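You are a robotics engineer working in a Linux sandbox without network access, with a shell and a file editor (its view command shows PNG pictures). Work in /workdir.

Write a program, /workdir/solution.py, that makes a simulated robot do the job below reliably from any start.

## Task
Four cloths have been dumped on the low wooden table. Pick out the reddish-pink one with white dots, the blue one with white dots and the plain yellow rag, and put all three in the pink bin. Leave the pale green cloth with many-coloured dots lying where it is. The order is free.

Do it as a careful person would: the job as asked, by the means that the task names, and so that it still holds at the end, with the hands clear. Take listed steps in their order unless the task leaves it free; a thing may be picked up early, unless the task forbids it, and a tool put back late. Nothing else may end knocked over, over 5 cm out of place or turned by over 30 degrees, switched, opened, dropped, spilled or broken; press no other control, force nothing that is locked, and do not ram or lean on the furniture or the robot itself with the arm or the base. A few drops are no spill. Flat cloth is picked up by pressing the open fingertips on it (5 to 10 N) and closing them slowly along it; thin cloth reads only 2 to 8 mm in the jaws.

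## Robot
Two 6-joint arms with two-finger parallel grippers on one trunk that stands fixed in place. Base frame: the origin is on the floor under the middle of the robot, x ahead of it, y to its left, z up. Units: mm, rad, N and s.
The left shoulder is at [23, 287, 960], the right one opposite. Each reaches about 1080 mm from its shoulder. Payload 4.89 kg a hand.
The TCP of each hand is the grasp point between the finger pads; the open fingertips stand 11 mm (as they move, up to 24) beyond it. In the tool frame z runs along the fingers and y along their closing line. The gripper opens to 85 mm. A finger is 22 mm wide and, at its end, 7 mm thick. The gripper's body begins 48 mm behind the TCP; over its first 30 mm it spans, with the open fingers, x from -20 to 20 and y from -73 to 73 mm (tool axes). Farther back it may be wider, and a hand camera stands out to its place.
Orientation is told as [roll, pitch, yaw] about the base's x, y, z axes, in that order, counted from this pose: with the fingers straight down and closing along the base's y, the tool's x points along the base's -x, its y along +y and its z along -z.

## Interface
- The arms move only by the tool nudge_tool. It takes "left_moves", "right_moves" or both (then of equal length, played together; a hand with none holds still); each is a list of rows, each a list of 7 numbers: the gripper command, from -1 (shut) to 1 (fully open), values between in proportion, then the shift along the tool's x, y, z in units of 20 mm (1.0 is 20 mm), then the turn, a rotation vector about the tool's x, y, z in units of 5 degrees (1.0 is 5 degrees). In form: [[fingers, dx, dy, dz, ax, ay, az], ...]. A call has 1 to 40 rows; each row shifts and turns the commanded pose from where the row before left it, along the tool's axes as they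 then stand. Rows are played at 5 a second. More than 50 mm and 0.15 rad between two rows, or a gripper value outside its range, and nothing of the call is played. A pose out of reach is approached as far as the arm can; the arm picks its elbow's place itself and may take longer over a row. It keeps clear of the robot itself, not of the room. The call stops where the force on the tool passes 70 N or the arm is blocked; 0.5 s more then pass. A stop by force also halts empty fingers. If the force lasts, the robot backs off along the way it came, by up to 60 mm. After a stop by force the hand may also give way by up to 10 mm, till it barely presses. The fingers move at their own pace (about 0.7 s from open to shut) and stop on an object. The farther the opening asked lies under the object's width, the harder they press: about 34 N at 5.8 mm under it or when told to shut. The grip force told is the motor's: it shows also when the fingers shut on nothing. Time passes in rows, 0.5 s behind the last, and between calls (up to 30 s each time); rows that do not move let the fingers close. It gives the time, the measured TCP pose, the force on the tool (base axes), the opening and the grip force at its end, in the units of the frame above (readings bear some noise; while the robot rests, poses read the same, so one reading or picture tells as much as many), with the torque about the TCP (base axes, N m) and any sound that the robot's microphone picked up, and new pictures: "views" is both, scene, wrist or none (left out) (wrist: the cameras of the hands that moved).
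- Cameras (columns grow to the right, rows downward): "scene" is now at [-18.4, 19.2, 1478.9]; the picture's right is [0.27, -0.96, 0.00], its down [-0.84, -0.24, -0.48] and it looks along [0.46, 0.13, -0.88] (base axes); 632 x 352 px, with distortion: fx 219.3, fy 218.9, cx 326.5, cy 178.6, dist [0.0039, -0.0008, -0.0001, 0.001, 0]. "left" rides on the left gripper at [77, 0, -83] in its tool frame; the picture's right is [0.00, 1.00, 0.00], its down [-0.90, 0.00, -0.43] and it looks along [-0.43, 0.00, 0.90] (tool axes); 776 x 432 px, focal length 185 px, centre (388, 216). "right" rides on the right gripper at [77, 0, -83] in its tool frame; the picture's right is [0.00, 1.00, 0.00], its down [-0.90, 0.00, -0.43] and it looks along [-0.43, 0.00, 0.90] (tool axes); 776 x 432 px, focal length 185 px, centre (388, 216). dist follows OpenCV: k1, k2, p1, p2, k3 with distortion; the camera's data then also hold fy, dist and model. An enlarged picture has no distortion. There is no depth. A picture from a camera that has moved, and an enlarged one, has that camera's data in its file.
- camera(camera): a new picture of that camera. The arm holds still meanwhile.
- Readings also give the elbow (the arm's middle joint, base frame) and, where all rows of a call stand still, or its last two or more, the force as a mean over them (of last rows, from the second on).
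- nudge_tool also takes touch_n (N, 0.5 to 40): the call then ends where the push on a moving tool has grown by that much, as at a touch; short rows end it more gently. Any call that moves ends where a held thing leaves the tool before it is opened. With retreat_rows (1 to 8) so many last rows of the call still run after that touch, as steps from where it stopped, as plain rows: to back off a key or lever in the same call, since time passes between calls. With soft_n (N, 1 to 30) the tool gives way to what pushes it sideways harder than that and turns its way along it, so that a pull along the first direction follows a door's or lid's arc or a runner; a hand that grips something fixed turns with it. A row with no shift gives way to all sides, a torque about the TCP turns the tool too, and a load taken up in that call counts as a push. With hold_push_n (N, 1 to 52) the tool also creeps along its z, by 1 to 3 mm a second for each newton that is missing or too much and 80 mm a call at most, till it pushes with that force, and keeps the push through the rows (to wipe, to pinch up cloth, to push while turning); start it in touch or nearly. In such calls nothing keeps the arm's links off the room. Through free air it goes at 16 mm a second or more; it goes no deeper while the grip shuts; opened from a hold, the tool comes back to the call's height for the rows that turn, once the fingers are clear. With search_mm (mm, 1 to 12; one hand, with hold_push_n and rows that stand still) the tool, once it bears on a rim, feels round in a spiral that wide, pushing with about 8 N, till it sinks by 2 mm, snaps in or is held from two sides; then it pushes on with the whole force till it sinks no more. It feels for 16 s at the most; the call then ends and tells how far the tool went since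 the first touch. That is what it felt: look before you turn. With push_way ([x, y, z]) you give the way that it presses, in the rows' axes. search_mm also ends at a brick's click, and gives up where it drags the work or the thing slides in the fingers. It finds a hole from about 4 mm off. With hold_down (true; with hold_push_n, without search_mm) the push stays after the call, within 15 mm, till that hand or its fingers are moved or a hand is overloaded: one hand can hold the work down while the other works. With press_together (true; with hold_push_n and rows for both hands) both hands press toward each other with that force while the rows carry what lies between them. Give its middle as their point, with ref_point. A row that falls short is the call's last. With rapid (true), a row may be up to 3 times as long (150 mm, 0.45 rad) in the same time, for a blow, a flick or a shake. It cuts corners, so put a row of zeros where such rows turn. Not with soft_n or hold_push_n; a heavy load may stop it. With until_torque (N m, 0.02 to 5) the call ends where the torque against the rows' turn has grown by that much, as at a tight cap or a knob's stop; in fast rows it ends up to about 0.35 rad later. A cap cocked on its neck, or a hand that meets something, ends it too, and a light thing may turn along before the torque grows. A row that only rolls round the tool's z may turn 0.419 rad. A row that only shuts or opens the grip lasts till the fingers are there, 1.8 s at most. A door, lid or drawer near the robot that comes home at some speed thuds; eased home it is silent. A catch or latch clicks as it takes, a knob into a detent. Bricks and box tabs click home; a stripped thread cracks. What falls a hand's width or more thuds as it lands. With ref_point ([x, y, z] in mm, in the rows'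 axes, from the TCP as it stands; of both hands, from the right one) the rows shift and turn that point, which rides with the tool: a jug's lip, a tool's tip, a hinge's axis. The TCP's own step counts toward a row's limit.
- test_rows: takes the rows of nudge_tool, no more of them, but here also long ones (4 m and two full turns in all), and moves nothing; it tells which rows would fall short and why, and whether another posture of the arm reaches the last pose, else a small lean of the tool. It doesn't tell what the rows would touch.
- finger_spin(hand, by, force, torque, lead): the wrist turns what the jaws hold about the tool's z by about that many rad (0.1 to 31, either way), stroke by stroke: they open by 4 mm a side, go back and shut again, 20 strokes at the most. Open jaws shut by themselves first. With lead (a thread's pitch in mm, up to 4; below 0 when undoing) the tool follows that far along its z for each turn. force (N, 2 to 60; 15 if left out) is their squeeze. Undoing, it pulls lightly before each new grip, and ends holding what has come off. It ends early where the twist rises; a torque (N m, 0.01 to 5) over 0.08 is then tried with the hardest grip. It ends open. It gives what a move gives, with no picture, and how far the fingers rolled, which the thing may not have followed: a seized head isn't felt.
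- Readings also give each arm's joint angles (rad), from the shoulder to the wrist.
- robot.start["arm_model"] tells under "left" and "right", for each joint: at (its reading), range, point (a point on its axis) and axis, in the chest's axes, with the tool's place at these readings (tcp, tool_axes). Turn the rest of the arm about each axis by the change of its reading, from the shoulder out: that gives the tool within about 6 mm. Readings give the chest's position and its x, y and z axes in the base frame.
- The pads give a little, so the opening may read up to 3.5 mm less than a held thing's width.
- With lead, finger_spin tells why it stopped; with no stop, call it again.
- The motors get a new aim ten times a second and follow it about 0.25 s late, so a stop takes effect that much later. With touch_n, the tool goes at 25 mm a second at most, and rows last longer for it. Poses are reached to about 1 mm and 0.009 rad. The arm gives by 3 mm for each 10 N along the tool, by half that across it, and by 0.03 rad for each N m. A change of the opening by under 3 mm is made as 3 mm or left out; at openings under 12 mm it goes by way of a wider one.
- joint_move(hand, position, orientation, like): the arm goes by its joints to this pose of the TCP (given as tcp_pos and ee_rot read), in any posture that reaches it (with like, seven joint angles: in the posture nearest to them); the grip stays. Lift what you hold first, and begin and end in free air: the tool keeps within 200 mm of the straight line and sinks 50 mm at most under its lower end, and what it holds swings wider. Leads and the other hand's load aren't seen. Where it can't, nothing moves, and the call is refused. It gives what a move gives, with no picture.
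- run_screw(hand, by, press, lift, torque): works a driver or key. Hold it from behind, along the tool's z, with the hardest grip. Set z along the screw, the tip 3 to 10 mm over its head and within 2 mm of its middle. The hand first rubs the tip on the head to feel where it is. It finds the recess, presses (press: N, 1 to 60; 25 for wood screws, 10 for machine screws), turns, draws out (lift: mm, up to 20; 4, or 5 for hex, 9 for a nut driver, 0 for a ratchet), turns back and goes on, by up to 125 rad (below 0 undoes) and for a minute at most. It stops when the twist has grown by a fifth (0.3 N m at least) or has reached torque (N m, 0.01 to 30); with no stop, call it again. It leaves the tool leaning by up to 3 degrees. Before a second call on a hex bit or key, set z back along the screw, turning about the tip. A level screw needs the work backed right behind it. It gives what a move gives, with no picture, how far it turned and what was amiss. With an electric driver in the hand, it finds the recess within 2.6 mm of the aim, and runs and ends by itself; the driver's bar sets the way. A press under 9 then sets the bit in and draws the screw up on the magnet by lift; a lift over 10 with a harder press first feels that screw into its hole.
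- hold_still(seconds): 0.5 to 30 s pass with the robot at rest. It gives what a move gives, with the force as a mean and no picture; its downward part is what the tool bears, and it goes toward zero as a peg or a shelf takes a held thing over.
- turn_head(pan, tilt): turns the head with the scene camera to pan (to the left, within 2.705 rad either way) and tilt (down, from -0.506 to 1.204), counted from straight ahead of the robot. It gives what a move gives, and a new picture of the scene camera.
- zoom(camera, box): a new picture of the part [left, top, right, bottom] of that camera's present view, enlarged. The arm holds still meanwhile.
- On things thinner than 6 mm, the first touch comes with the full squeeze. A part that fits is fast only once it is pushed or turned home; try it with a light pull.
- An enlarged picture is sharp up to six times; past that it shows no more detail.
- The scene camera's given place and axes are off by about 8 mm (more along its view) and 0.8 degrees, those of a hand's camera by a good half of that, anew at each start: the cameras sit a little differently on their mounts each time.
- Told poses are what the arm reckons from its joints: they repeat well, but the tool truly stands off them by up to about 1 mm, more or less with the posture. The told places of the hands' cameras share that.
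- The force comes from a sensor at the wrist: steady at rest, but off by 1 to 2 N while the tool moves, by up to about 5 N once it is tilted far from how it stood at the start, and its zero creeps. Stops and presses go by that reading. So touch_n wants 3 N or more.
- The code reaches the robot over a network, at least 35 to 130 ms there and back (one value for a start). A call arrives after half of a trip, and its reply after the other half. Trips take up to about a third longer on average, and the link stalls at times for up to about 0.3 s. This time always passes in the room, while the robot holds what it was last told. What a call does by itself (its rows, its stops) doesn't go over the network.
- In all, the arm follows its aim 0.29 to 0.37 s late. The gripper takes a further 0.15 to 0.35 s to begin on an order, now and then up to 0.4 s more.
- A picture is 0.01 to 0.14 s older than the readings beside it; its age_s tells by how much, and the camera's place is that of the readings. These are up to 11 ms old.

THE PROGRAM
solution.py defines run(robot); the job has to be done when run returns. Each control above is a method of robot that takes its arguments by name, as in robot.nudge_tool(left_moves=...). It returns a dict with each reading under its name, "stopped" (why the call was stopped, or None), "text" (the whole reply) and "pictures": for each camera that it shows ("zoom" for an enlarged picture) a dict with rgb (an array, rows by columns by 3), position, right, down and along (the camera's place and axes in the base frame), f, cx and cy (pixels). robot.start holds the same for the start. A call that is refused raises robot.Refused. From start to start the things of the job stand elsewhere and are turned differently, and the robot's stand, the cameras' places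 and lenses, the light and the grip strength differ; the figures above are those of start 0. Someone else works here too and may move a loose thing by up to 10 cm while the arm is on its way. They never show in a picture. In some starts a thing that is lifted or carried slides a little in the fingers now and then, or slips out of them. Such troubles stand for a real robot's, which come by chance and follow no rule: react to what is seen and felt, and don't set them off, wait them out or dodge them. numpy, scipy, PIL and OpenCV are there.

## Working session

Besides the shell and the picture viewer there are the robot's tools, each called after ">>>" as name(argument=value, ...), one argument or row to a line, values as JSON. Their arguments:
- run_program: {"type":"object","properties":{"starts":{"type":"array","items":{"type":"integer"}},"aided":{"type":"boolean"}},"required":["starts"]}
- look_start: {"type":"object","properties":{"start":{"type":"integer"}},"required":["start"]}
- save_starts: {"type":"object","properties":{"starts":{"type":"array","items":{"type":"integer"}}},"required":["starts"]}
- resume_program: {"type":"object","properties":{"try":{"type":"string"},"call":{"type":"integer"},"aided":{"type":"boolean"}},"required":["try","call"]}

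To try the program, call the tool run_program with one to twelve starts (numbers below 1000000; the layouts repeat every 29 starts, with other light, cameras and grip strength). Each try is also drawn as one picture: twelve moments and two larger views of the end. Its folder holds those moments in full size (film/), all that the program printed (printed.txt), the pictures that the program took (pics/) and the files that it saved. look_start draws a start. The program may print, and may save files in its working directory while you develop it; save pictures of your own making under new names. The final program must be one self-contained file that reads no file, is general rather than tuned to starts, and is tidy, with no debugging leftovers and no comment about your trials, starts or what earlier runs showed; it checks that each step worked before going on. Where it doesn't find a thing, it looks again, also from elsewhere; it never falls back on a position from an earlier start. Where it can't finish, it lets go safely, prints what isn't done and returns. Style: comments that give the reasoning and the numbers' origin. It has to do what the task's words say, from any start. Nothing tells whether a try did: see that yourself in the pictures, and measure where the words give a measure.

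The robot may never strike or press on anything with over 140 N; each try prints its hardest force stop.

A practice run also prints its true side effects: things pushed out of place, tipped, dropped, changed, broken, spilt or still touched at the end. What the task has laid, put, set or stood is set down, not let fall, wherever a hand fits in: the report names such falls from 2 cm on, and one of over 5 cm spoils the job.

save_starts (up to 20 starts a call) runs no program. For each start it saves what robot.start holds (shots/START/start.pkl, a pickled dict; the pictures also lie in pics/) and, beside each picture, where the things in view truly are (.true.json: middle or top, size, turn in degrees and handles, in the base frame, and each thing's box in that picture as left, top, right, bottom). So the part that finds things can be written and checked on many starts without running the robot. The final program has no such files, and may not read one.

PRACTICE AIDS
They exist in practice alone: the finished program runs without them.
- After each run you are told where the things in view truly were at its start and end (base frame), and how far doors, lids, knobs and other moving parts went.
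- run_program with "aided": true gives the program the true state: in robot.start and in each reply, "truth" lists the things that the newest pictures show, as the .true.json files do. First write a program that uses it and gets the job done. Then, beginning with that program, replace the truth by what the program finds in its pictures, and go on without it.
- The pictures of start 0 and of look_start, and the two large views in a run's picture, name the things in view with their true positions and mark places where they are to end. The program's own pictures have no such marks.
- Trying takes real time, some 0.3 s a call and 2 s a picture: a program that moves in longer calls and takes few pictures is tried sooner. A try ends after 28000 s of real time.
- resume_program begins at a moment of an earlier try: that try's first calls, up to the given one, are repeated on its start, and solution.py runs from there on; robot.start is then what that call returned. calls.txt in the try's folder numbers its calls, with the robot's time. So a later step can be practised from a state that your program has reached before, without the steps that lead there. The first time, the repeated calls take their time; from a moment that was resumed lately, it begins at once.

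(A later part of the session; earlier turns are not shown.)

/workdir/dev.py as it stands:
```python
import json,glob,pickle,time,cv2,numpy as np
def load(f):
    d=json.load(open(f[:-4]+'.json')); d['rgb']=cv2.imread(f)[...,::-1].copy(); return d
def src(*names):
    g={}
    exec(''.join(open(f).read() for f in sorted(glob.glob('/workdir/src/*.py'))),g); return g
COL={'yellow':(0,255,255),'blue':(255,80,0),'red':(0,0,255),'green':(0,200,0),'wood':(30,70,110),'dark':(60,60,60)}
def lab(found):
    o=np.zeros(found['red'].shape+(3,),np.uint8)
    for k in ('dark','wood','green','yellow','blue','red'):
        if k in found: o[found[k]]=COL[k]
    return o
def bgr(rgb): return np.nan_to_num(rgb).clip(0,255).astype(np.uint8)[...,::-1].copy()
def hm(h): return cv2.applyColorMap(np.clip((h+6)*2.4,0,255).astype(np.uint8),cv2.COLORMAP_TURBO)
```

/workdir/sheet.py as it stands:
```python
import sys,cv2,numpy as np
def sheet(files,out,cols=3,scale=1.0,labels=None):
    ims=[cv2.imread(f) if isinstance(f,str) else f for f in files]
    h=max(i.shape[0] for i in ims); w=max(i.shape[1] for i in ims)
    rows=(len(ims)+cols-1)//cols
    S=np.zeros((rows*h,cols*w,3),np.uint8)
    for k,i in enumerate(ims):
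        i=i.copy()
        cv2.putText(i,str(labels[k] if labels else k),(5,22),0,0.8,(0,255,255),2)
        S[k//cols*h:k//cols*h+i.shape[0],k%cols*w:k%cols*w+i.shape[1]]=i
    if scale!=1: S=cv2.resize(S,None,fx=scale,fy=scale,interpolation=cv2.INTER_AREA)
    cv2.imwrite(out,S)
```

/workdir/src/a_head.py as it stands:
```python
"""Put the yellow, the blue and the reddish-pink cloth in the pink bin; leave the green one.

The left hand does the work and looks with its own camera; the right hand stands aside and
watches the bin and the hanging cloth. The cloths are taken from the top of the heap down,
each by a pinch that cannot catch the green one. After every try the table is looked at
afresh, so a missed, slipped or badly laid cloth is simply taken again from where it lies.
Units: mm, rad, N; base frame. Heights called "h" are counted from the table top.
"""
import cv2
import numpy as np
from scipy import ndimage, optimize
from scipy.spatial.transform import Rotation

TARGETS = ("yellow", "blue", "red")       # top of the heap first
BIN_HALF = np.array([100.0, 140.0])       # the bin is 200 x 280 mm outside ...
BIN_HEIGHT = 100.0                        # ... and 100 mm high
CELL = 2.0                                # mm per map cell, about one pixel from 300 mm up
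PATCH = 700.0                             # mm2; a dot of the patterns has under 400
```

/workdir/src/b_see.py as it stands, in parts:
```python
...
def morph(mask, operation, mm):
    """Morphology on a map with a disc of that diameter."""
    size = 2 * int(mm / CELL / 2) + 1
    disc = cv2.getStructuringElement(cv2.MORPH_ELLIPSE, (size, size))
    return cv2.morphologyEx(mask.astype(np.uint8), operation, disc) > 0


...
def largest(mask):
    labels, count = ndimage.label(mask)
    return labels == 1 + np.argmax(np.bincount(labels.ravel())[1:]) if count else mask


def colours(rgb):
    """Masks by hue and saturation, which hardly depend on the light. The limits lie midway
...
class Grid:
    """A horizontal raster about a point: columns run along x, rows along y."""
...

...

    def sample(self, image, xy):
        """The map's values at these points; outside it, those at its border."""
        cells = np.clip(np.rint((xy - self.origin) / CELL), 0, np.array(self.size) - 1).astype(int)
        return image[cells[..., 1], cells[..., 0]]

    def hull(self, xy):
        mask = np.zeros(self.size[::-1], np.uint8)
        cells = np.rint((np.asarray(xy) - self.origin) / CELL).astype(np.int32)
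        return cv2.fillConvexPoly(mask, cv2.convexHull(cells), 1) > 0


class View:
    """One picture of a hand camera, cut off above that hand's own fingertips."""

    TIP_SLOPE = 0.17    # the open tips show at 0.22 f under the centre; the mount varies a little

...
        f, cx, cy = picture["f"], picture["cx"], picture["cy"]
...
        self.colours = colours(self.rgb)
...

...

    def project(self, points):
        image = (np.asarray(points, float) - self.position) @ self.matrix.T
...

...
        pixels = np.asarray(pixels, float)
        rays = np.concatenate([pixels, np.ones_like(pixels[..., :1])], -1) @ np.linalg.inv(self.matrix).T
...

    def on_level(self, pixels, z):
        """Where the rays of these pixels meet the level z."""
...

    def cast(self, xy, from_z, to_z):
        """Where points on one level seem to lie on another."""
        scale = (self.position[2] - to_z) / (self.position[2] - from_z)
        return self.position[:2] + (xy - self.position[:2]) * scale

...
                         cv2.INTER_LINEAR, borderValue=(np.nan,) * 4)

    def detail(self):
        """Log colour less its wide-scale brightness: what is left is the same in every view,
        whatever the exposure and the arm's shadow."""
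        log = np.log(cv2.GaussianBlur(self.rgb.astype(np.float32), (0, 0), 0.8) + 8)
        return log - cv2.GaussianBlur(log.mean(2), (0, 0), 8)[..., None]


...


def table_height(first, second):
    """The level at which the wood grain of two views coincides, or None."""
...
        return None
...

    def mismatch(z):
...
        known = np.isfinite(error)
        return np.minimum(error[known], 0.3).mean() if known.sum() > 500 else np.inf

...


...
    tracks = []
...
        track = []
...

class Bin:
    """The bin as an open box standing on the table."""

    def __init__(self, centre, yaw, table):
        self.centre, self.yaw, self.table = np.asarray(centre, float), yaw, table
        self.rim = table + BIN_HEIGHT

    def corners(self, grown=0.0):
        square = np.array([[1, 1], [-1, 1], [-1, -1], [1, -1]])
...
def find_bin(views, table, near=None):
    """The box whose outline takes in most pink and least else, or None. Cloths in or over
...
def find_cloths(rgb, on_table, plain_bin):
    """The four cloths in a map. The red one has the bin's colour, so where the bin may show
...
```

View /workdir/v/a.jpg

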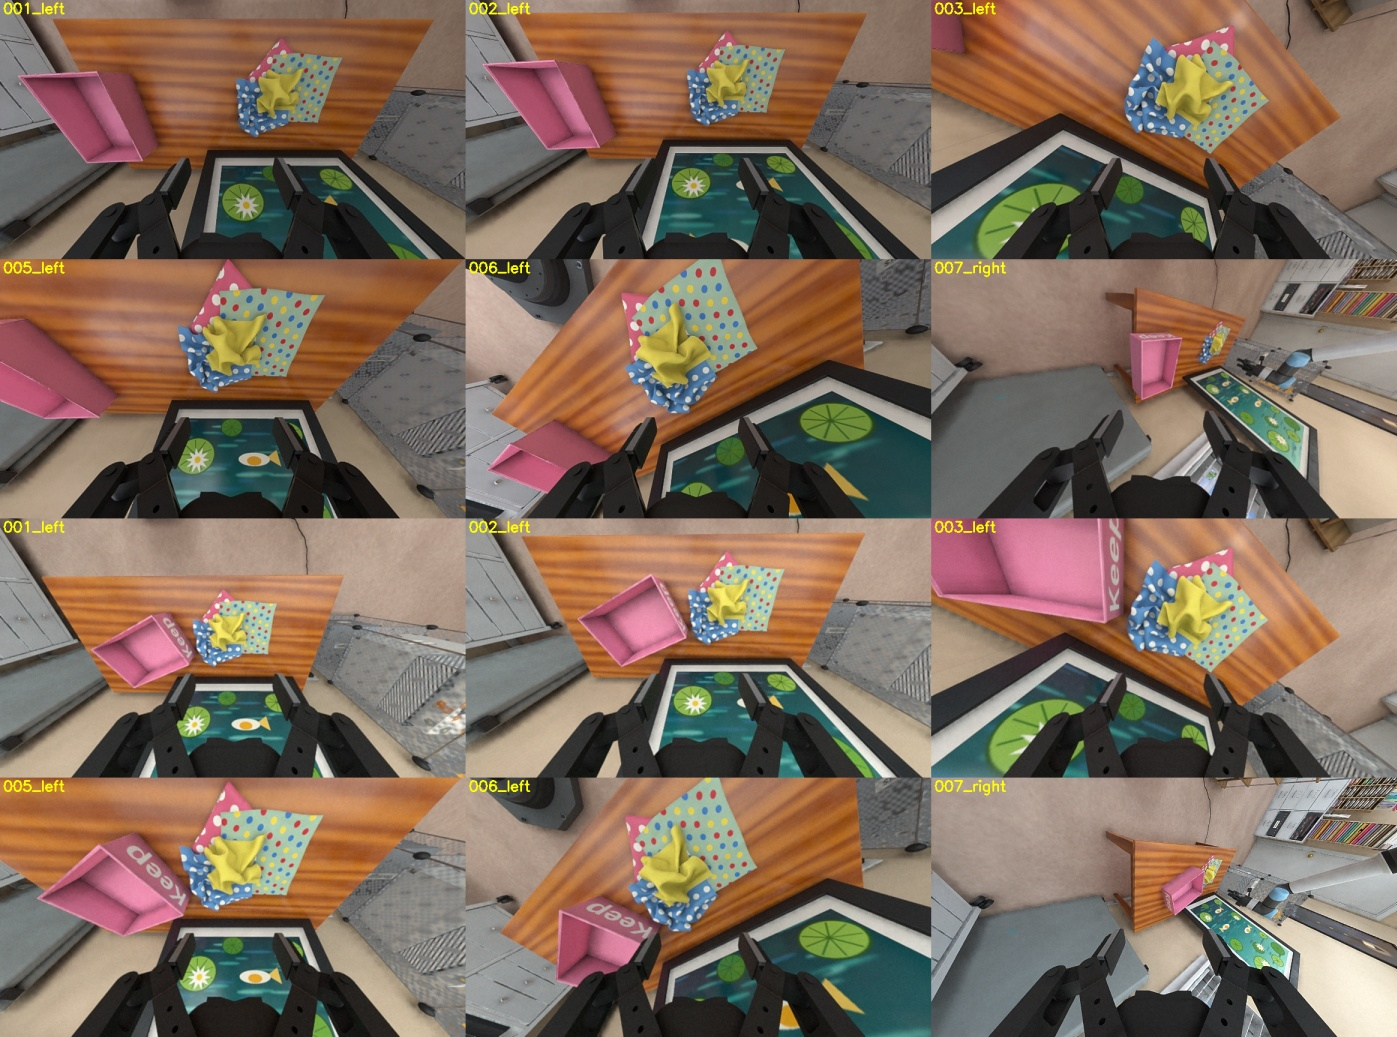

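```bash
cd /workdir; python3 - <<'E'
s=open('src/b_see.py').read()
a=s.index('class View:'); b=s.index('def table_height')
s=s[:a]+'''class View:
    """One picture of a hand camera, cut off above that hand's own fingertips."""

    TIP_SLOPE = 0.17    # the open tips show at 0.22 f under the centre; the mount varies a little

    def __init__(self, picture, mount=np.zeros(6)):
        f, cx, cy = picture["f"], picture["cx"], picture["cy"]
        self.lens = np.array([[f, 0, cx], [0, f, cy], [0, 0, 1]])
        self.told = (np.asarray(picture["position"], float),
                     np.array([picture[name] for name in ("right", "down", "along")], float))
        self.rgb = np.ascontiguousarray(picture["rgb"][:max(int(cy + self.TIP_SLOPE * f), 16)])
        self.colours = colours(self.rgb)
        self.correct(mount)

    def correct(self, mount):
        """Apply the mount's error: a shift and a rotation vector in the camera's own axes."""
        position, axes = self.told
        self.position = position + mount[:3] @ axes
        self.matrix = self.lens @ Rotation.from_rotvec(mount[3:]).as_matrix() @ axes

    def project(self, points):
        image = (np.asarray(points, float) - self.position) @ self.matrix.T
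        return np.where(image[..., 2:] > 10, image[..., :2] / np.maximum(image[..., 2:], 10), -1e4)

    def rays(self, pixels):
        pixels = np.asarray(pixels, float)
        rays = np.concatenate([pixels, np.ones_like(pixels[..., :1])], -1) @ np.linalg.inv(self.matrix).T
        return rays / np.linalg.norm(rays, axis=-1, keepdims=True)

    def on_level(self, pixels, z):
        """Where the rays of these pixels meet the level z."""
        rays = self.rays(pixels)
        return self.position[:2] + rays[..., :2] * (z - self.position[2]) / np.minimum(rays[..., 2:], -0.01)

    def cast(self, xy, from_z, to_z):
        """Where points on one level seem to lie on another."""
        scale = (self.position[2] - to_z) / (self.position[2] - from_z)
        return self.position[:2] + (xy - self.position[:2]) * scale

    def read(self, image, points):
        """The image at a 2-d array of points in space; NaN where the picture doesn't reach."""
        return cv2.remap(image.astype(np.float32), self.project(points).astype(np.float32), None,
                         cv2.INTER_LINEAR, borderValue=(np.nan,) * 4)

    def detail(self):
        """Log colour less its wide-scale brightness: what is left is the same in every view,
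        whatever the exposure and the arm's shadow."""
        log = np.log(cv2.GaussianBlur(self.rgb.astype(np.float32), (0, 0), 0.8) + 8)
        return log - cv2.GaussianBlur(log.mean(2), (0, 0), 8)[..., None]


'''+s[b:]
s=s.replace('''    def sample(self, image, xy):''','''    def at(self, z):
        """The cells as points in space, on one level or each at its own."""
        return np.dstack([self.xy, np.broadcast_to(z, self.xy.shape[:2])])

    def sample(self, image, xy):''')
a=s.index('def table_height'); b=s.index('class Bin')
s=s[:a]+'''def wood_pixels(view):
    """The table top's bare wood, less thin things of that colour such as its legs."""
    wood = cv2.morphologyEx(view.colours["wood"].astype(np.uint8), cv2.MORPH_OPEN, np.ones((7, 7)))
    return np.argwhere(largest(wood > 0))[:, ::-1]


def table_height(first, second):
    """The level at which the wood grain of two views coincides, or None."""
    pixels = wood_pixels(first)
    if len(pixels) < 3000:
        return None
    pixels = pixels[::len(pixels) // 3000, None]
    grain, other = first.detail()[pixels[..., 1], pixels[..., 0]], second.detail()

    def mismatch(z):
        points = np.dstack([first.on_level(pixels, z), np.full(pixels.shape[:2], z)])
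        error = np.abs(second.read(other, points) - grain).sum(2)
        known = np.isfinite(error)
        return np.minimum(error[known], 0.3).mean() if known.sum() > 500 else np.inf

    levels = np.arange(250.0, 651.0, 4.0)    # the range of low tables
    errors = np.array([mismatch(z) for z in levels])
    return levels[errors.argmin()] if errors.min() < 0.8 * np.median(errors) else None


def calibrate(views, grid, table, flat):
    """The mount's error and the table's height, or None. The dots of the cloth that lies flat
    (the map `flat`) are followed through views with the wrist turned and tilted differently;
    with the right mount, the rays to each dot meet."""
    half, span = 10, 14    # cells: a 40 mm template holds a few dots; 28 mm covers the errors
    maps = [np.nan_to_num(view.read(view.detail(), grid.at(table))) for view in views]
    inner = morph(flat, cv2.MORPH_ERODE, 20)
    inner[:half + span] = inner[-half - span:] = inner[:, :half + span] = inner[:, -half - span:] = False
    tracks = []
    for row, col in np.argwhere(inner[::7, ::7]) * 7:
        template = maps[0][row - half:row + half + 1, col - half:col + half + 1]
        track = []
        for view, other in zip(views, maps):
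            window = other[row - half - span:row + half + span + 1, col - half - span:col + half + span + 1]
            match = cv2.matchTemplate(window, template, cv2.TM_CCOEFF_NORMED)
            _, best, _, (u, v) = cv2.minMaxLoc(match[1:-1, 1:-1])
            if best < 0.8:
                break
            peak = [(a - c) / min(2 * (a - 2 * b + c), -1e-6)    # vertex of the parabola
                    for a, b, c in (match[v + 1, u:u + 3], match[v:v + 3, u + 1])]
            shift = np.array([u, v]) + 1 - span + np.clip(peak, -1, 1)
            track.append(view.project([*(grid.xy[row, col] + CELL * shift), table]))
        else:
            tracks.append(track)
    if len(tracks) < 12:
        return None
    tracks = np.swapaxes(tracks, 0, 1)

    def meet(mount):
        for view in views:
            view.correct(mount)
        rays = np.array([view.rays(pixels) for view, pixels in zip(views, tracks)])
        across = np.eye(3) - rays[..., :, None] * rays[..., None, :]
        eyes = np.array([view.position for view in views])[:, None, :, None]
        points = np.linalg.solve(across.sum(0), (across @ eyes).sum(0))
        return points[..., 0], (across @ (points - eyes)).ravel()

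    # The mount is off by some 4.5 mm and 0.008 rad. The arm's own error of about 0.3 mm is
    # the same for all dots of a view, so together they weigh only as much as one.
    spread = np.repeat([4.5, 0.008], 3)
    weight = 1 / (0.3 * np.sqrt(tracks.shape[1]))
    fit = optimize.least_squares(
        lambda x: np.append(weight * np.tanh(meet(x * spread)[1] / 3) * 3, x), np.zeros(6))
    points, misses = meet(fit.x * spread)
    if np.median(np.abs(misses)) > 1.0:
        return None
    # The cloth's lower parts lie on the table itself, 1.5 mm thick.
    return fit.x * spread, np.percentile(points[:, 2], 30) - 1.5


'''+s[b:]
open('src/b_see.py','w').write(s)
h=open('src/a_head.py').read().replace('import ndimage','import ndimage, optimize'); open('src/a_head.py','w').write(h)
E
cat > t2.py <<'E'
from dev import *
from sheet import sheet
globals().update(src())
for s in (13,11,8,7,18,2):
    f=sorted(glob.glob(f'runs/007_start{s}/pics/*left.png')); V=[View(load(x)) for x in f]
    T=json.load(open(f'shots/{s}/pics/000_scene.true.json'))['things']; B=[t for t in T if t['name']=='keep bin'][0]
    o=np.array(T[0]['centre'][:2])-[670,400]
    z=table_height(V[0],V[1]); print(s,'table',z,table_height(V[1],V[2]),table_height(V[0],V[2]))
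    z=table_height(V[0],V[2])
    g=Grid(o+[730,450],250)
    vs=[V[4],V[3],V[5],V[2]]
    fo=find_cloths(vs[0].read(vs[0].rgb,g.at(z)),np.ones(g.size[::-1],bool),np.zeros(g.size[::-1],bool))
    def err(tag,z):
        b=find_bin([V[2]],z); print('   ',tag,np.round(b.centre-B['centre'][:2],1),round((np.degrees(b.yaw)-B['yaw']+90)%180-90,1),end=' ')
        for v in (V[2],V[3],V[5]):
            m=find_cloths(v.read(v.rgb,g.at(z+1.5)),g.hull(o+[[560,300],[560,640],[900,640],[900,300]]),np.zeros(g.size[::-1],bool))['green']
            P=g.xy[m]-o; print('| x',np.round(np.percentile(P[(P[:,1]>520)&(P[:,1]<570),0],[0.5,99.5]).mean()-723.5,1),'y',np.round(np.percentile(P[:,1],99.7)-590,1),end=' ')
        print()
    err('raw',z)
    for use in (vs,vs[:3]):
        for v in V: v.correct(np.zeros(6))
        t=time.time(); r=calibrate(use,g,z,fo['green']); print('   ',None if r is None else (np.round(r[0][:3],1),np.round(r[0][3:],4),round(r[1],1)),round(time.time()-t,2))
        for v in V: v.correct(r[0])
        err('cal',r[1])
E
python3 t2.py
```

```text
13 table 454.0 454.0 454.0
    raw [-11.4   2.8] 0.3 | x -11.5 y 4.0 | x -11.4 y -2.0 | x -5.5 y 4.0 
    (array([-3.1,  3.3,  1.5]), array([ 0.0099,  0.0052, -0.0049]), np.float64(454.5)) 0.32
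    cal [-4.7 -1.6] -0.1 | x -1.5 y -2.0 | x -0.5 y 0.0 | x -0.5 y -4.0 
    (array([-3.7,  4.7,  1.7]), array([ 0.0052,  0.003 , -0.0006]), np.float64(453.7)) 0.24
    cal [-4.5 -2.4] -0.1 | x -3.5 y -2.0 | x -2.5 y -2.0 | x -1.5 y -4.0 
11 table 454.0 454.0 NoneTraceback (most recent call last):
  File "/workdir/t2.py", line 19, in <module>
    err('raw',z)
    ~~~^^^^^^^^^
  File "/workdir/t2.py", line 14, in err
    b=find_bin([V[2]],z); print('   ',tag,np.round(b.centre-B['centre'][:2],1),round((np.degrees(b.yaw)-B['yaw']+90)%180-90,1),end=' ')
  File "<string>", line 286, in find_bin
TypeError: unsupported operand type(s) for +: 'NoneType' and 'float'
```

```bash
cd /workdir; sed -i 's/    z=table_height(V\[0\],V\[2\])/    z=table_height(V[0],V[1])/' t2.py; sed -i 's/^globals().update(src())/G=src(); globals().update(G)/' t2.py; cp src/b_see.py /tmp/b.py; sed -i 's/^    return levels\[errors.argmin()\] if/    print("ratio",round(errors.min()\/np.median(errors),2),end=" ")\n&/' src/b_see.py; python3 t2.py; cp /tmp/b.py src/b_see.py
```

```text
ratio 0.54 ratio 0.62 ratio 0.73 13 table 454.0 454.0 454.0
ratio 0.54     raw [-11.4   2.8] 0.3 | x -11.5 y 4.0 | x -11.4 y -2.0 | x -5.5 y 4.0 
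    (array([-3.1,  3.3,  1.5]), array([ 0.0099,  0.0052, -0.0049]), np.float64(454.5)) 0.32
    cal [-4.7 -1.6] -0.1 | x -1.5 y -2.0 | x -0.5 y 0.0 | x -0.5 y -4.0 
    (array([-3.7,  4.7,  1.7]), array([ 0.0052,  0.003 , -0.0006]), np.float64(453.7)) 0.23
    cal [-4.5 -2.4] -0.1 | x -3.5 y -2.0 | x -2.5 y -2.0 | x -1.5 y -4.0 
ratio 0.66 ratio 0.66 ratio 0.81 11 table 454.0 454.0 None
ratio 0.66     raw [ 1.6 -3.6] 0.4 | x -0.5 y -4.0 | x -0.5 y -2.0 | x -1.5 y -6.0 
    (array([ 1.8, -1.1,  0.8]), array([-0.0003,  0.003 , -0.0006]), np.float64(454.9)) 0.28
    cal [ 1.  -1.2] -0.1 | x -1.5 y -6.0 | x -1.5 y -4.0 | x -1.5 y -6.0 
    (array([ 1.3, -0.6,  1. ]), array([-0.0024,  0.0013,  0.0007]), np.float64(454.6)) 0.21
    cal [ 1.  -1.1] -0.0 | x -2.5 y -4.0 | x -2.5 y -4.0 | x -2.2 y -6.0 
ratio 0.44 ratio 0.73 ratio 0.66 8 table 454.0 458.0 458.0
ratio 0.44     raw [-1.7 -7.3] -1.7 | x 0.5 y 0.0 | x -0.5 y 2.0 | x -1.5 y -4.0 
    (array([ 1.7, -2.2,  1.3]), array([-0.0012,  0.0019,  0.0028]), np.float64(454.3)) 0.31
    cal [-3.3 -3.1] -1.3 | x -1.5 y -2.0 | x -1.5 y -2.0 | x -2.5 y -4.0 
    (array([ 1.2, -1.9, -0.1]), array([-0.0024,  0.0005,  0.0011]), np.float64(454.1)) 0.24
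    cal [-3.4 -4.5] -0.5 | x -3.5 y 0.0 | x -2.5 y 0.0 | x -2.5 y -2.0 
ratio 0.61 ratio 0.67 ratio 0.78 7 table 442.0 442.0 442.0
ratio 0.61     raw [-0.4 -5.7] -0.2 | x 0.5 y -4.0 | x 1.5 y -2.0 | x -2.5 y -4.0 
    (array([ 0.8,  2.9, -5.8]), array([ 0.    , -0.0065,  0.0012]), np.float64(454.1)) 0.3
    cal [1.3 3. ] 0.7 | x -0.5 y -4.0 | x -0.5 y -4.0 | x -0.5 y -4.0 
    (array([ 2. ,  2. , -3.1]), array([ 0.0038, -0.0029,  0.0021]), np.float64(454.8)) 0.22
    cal [4.3 4.8] -0.2 | x 1.5 y -6.0 | x 1.5 y -6.0 | x 0.9 y -6.0 
ratio 0.52 ratio 0.63 ratio 0.59 18 table 458.0 458.0 458.0
ratio 0.52     raw [  2.  -11.1] 0.5 | x 0.7 y -4.0 | x 1.5 y 0.0 | x 0.5 y -6.0 
    (array([ 0.7, -5.9,  1.9]), array([ 0.0003, -0.0005, -0.0055]), np.float64(454.5)) 0.3
    cal [-3.2 -6. ] -0.4 | x -1.5 y 0.0 | x -2.5 y 0.0 | x -1.5 y -2.0 
    (array([ 0.6, -4.7,  1.6]), array([-0.0035, -0.001 , -0.0015]), np.float64(453.9)) 0.23
    cal [-2.5 -8.4] 0.0 | x -3.5 y -1.8 | x -3.5 y 0.0 | x -2.5 y -2.0 
ratio 0.61 ratio 0.67 ratio 0.78 2 table 450.0 454.0 454.0
ratio 0.61     raw [ 9.1 -1.3] 0.8 | x 3.5 y 2.0 | x 0.5 y 6.0 | x 4.5 y -6.0 
    (array([-2.1, -5.7, -2.1]), array([-0.0026,  0.0038, -0.004 ]), np.float64(454.2)) 0.31
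    cal [ 0.8 -2. ] -0.1 | x -3.3 y -4.0 | x -3.5 y -4.0 | x -2.5 y -4.0 
    (array([-2. , -4.7, -0.9]), array([-0.0051,  0.0039,  0.0013]), np.float64(453.9)) 0.24
    cal [ 2.2 -2.3] 0.3 | x -4.2 y -6.0 | x -3.5 y -4.8 | x -2.5 y -6.0 
```

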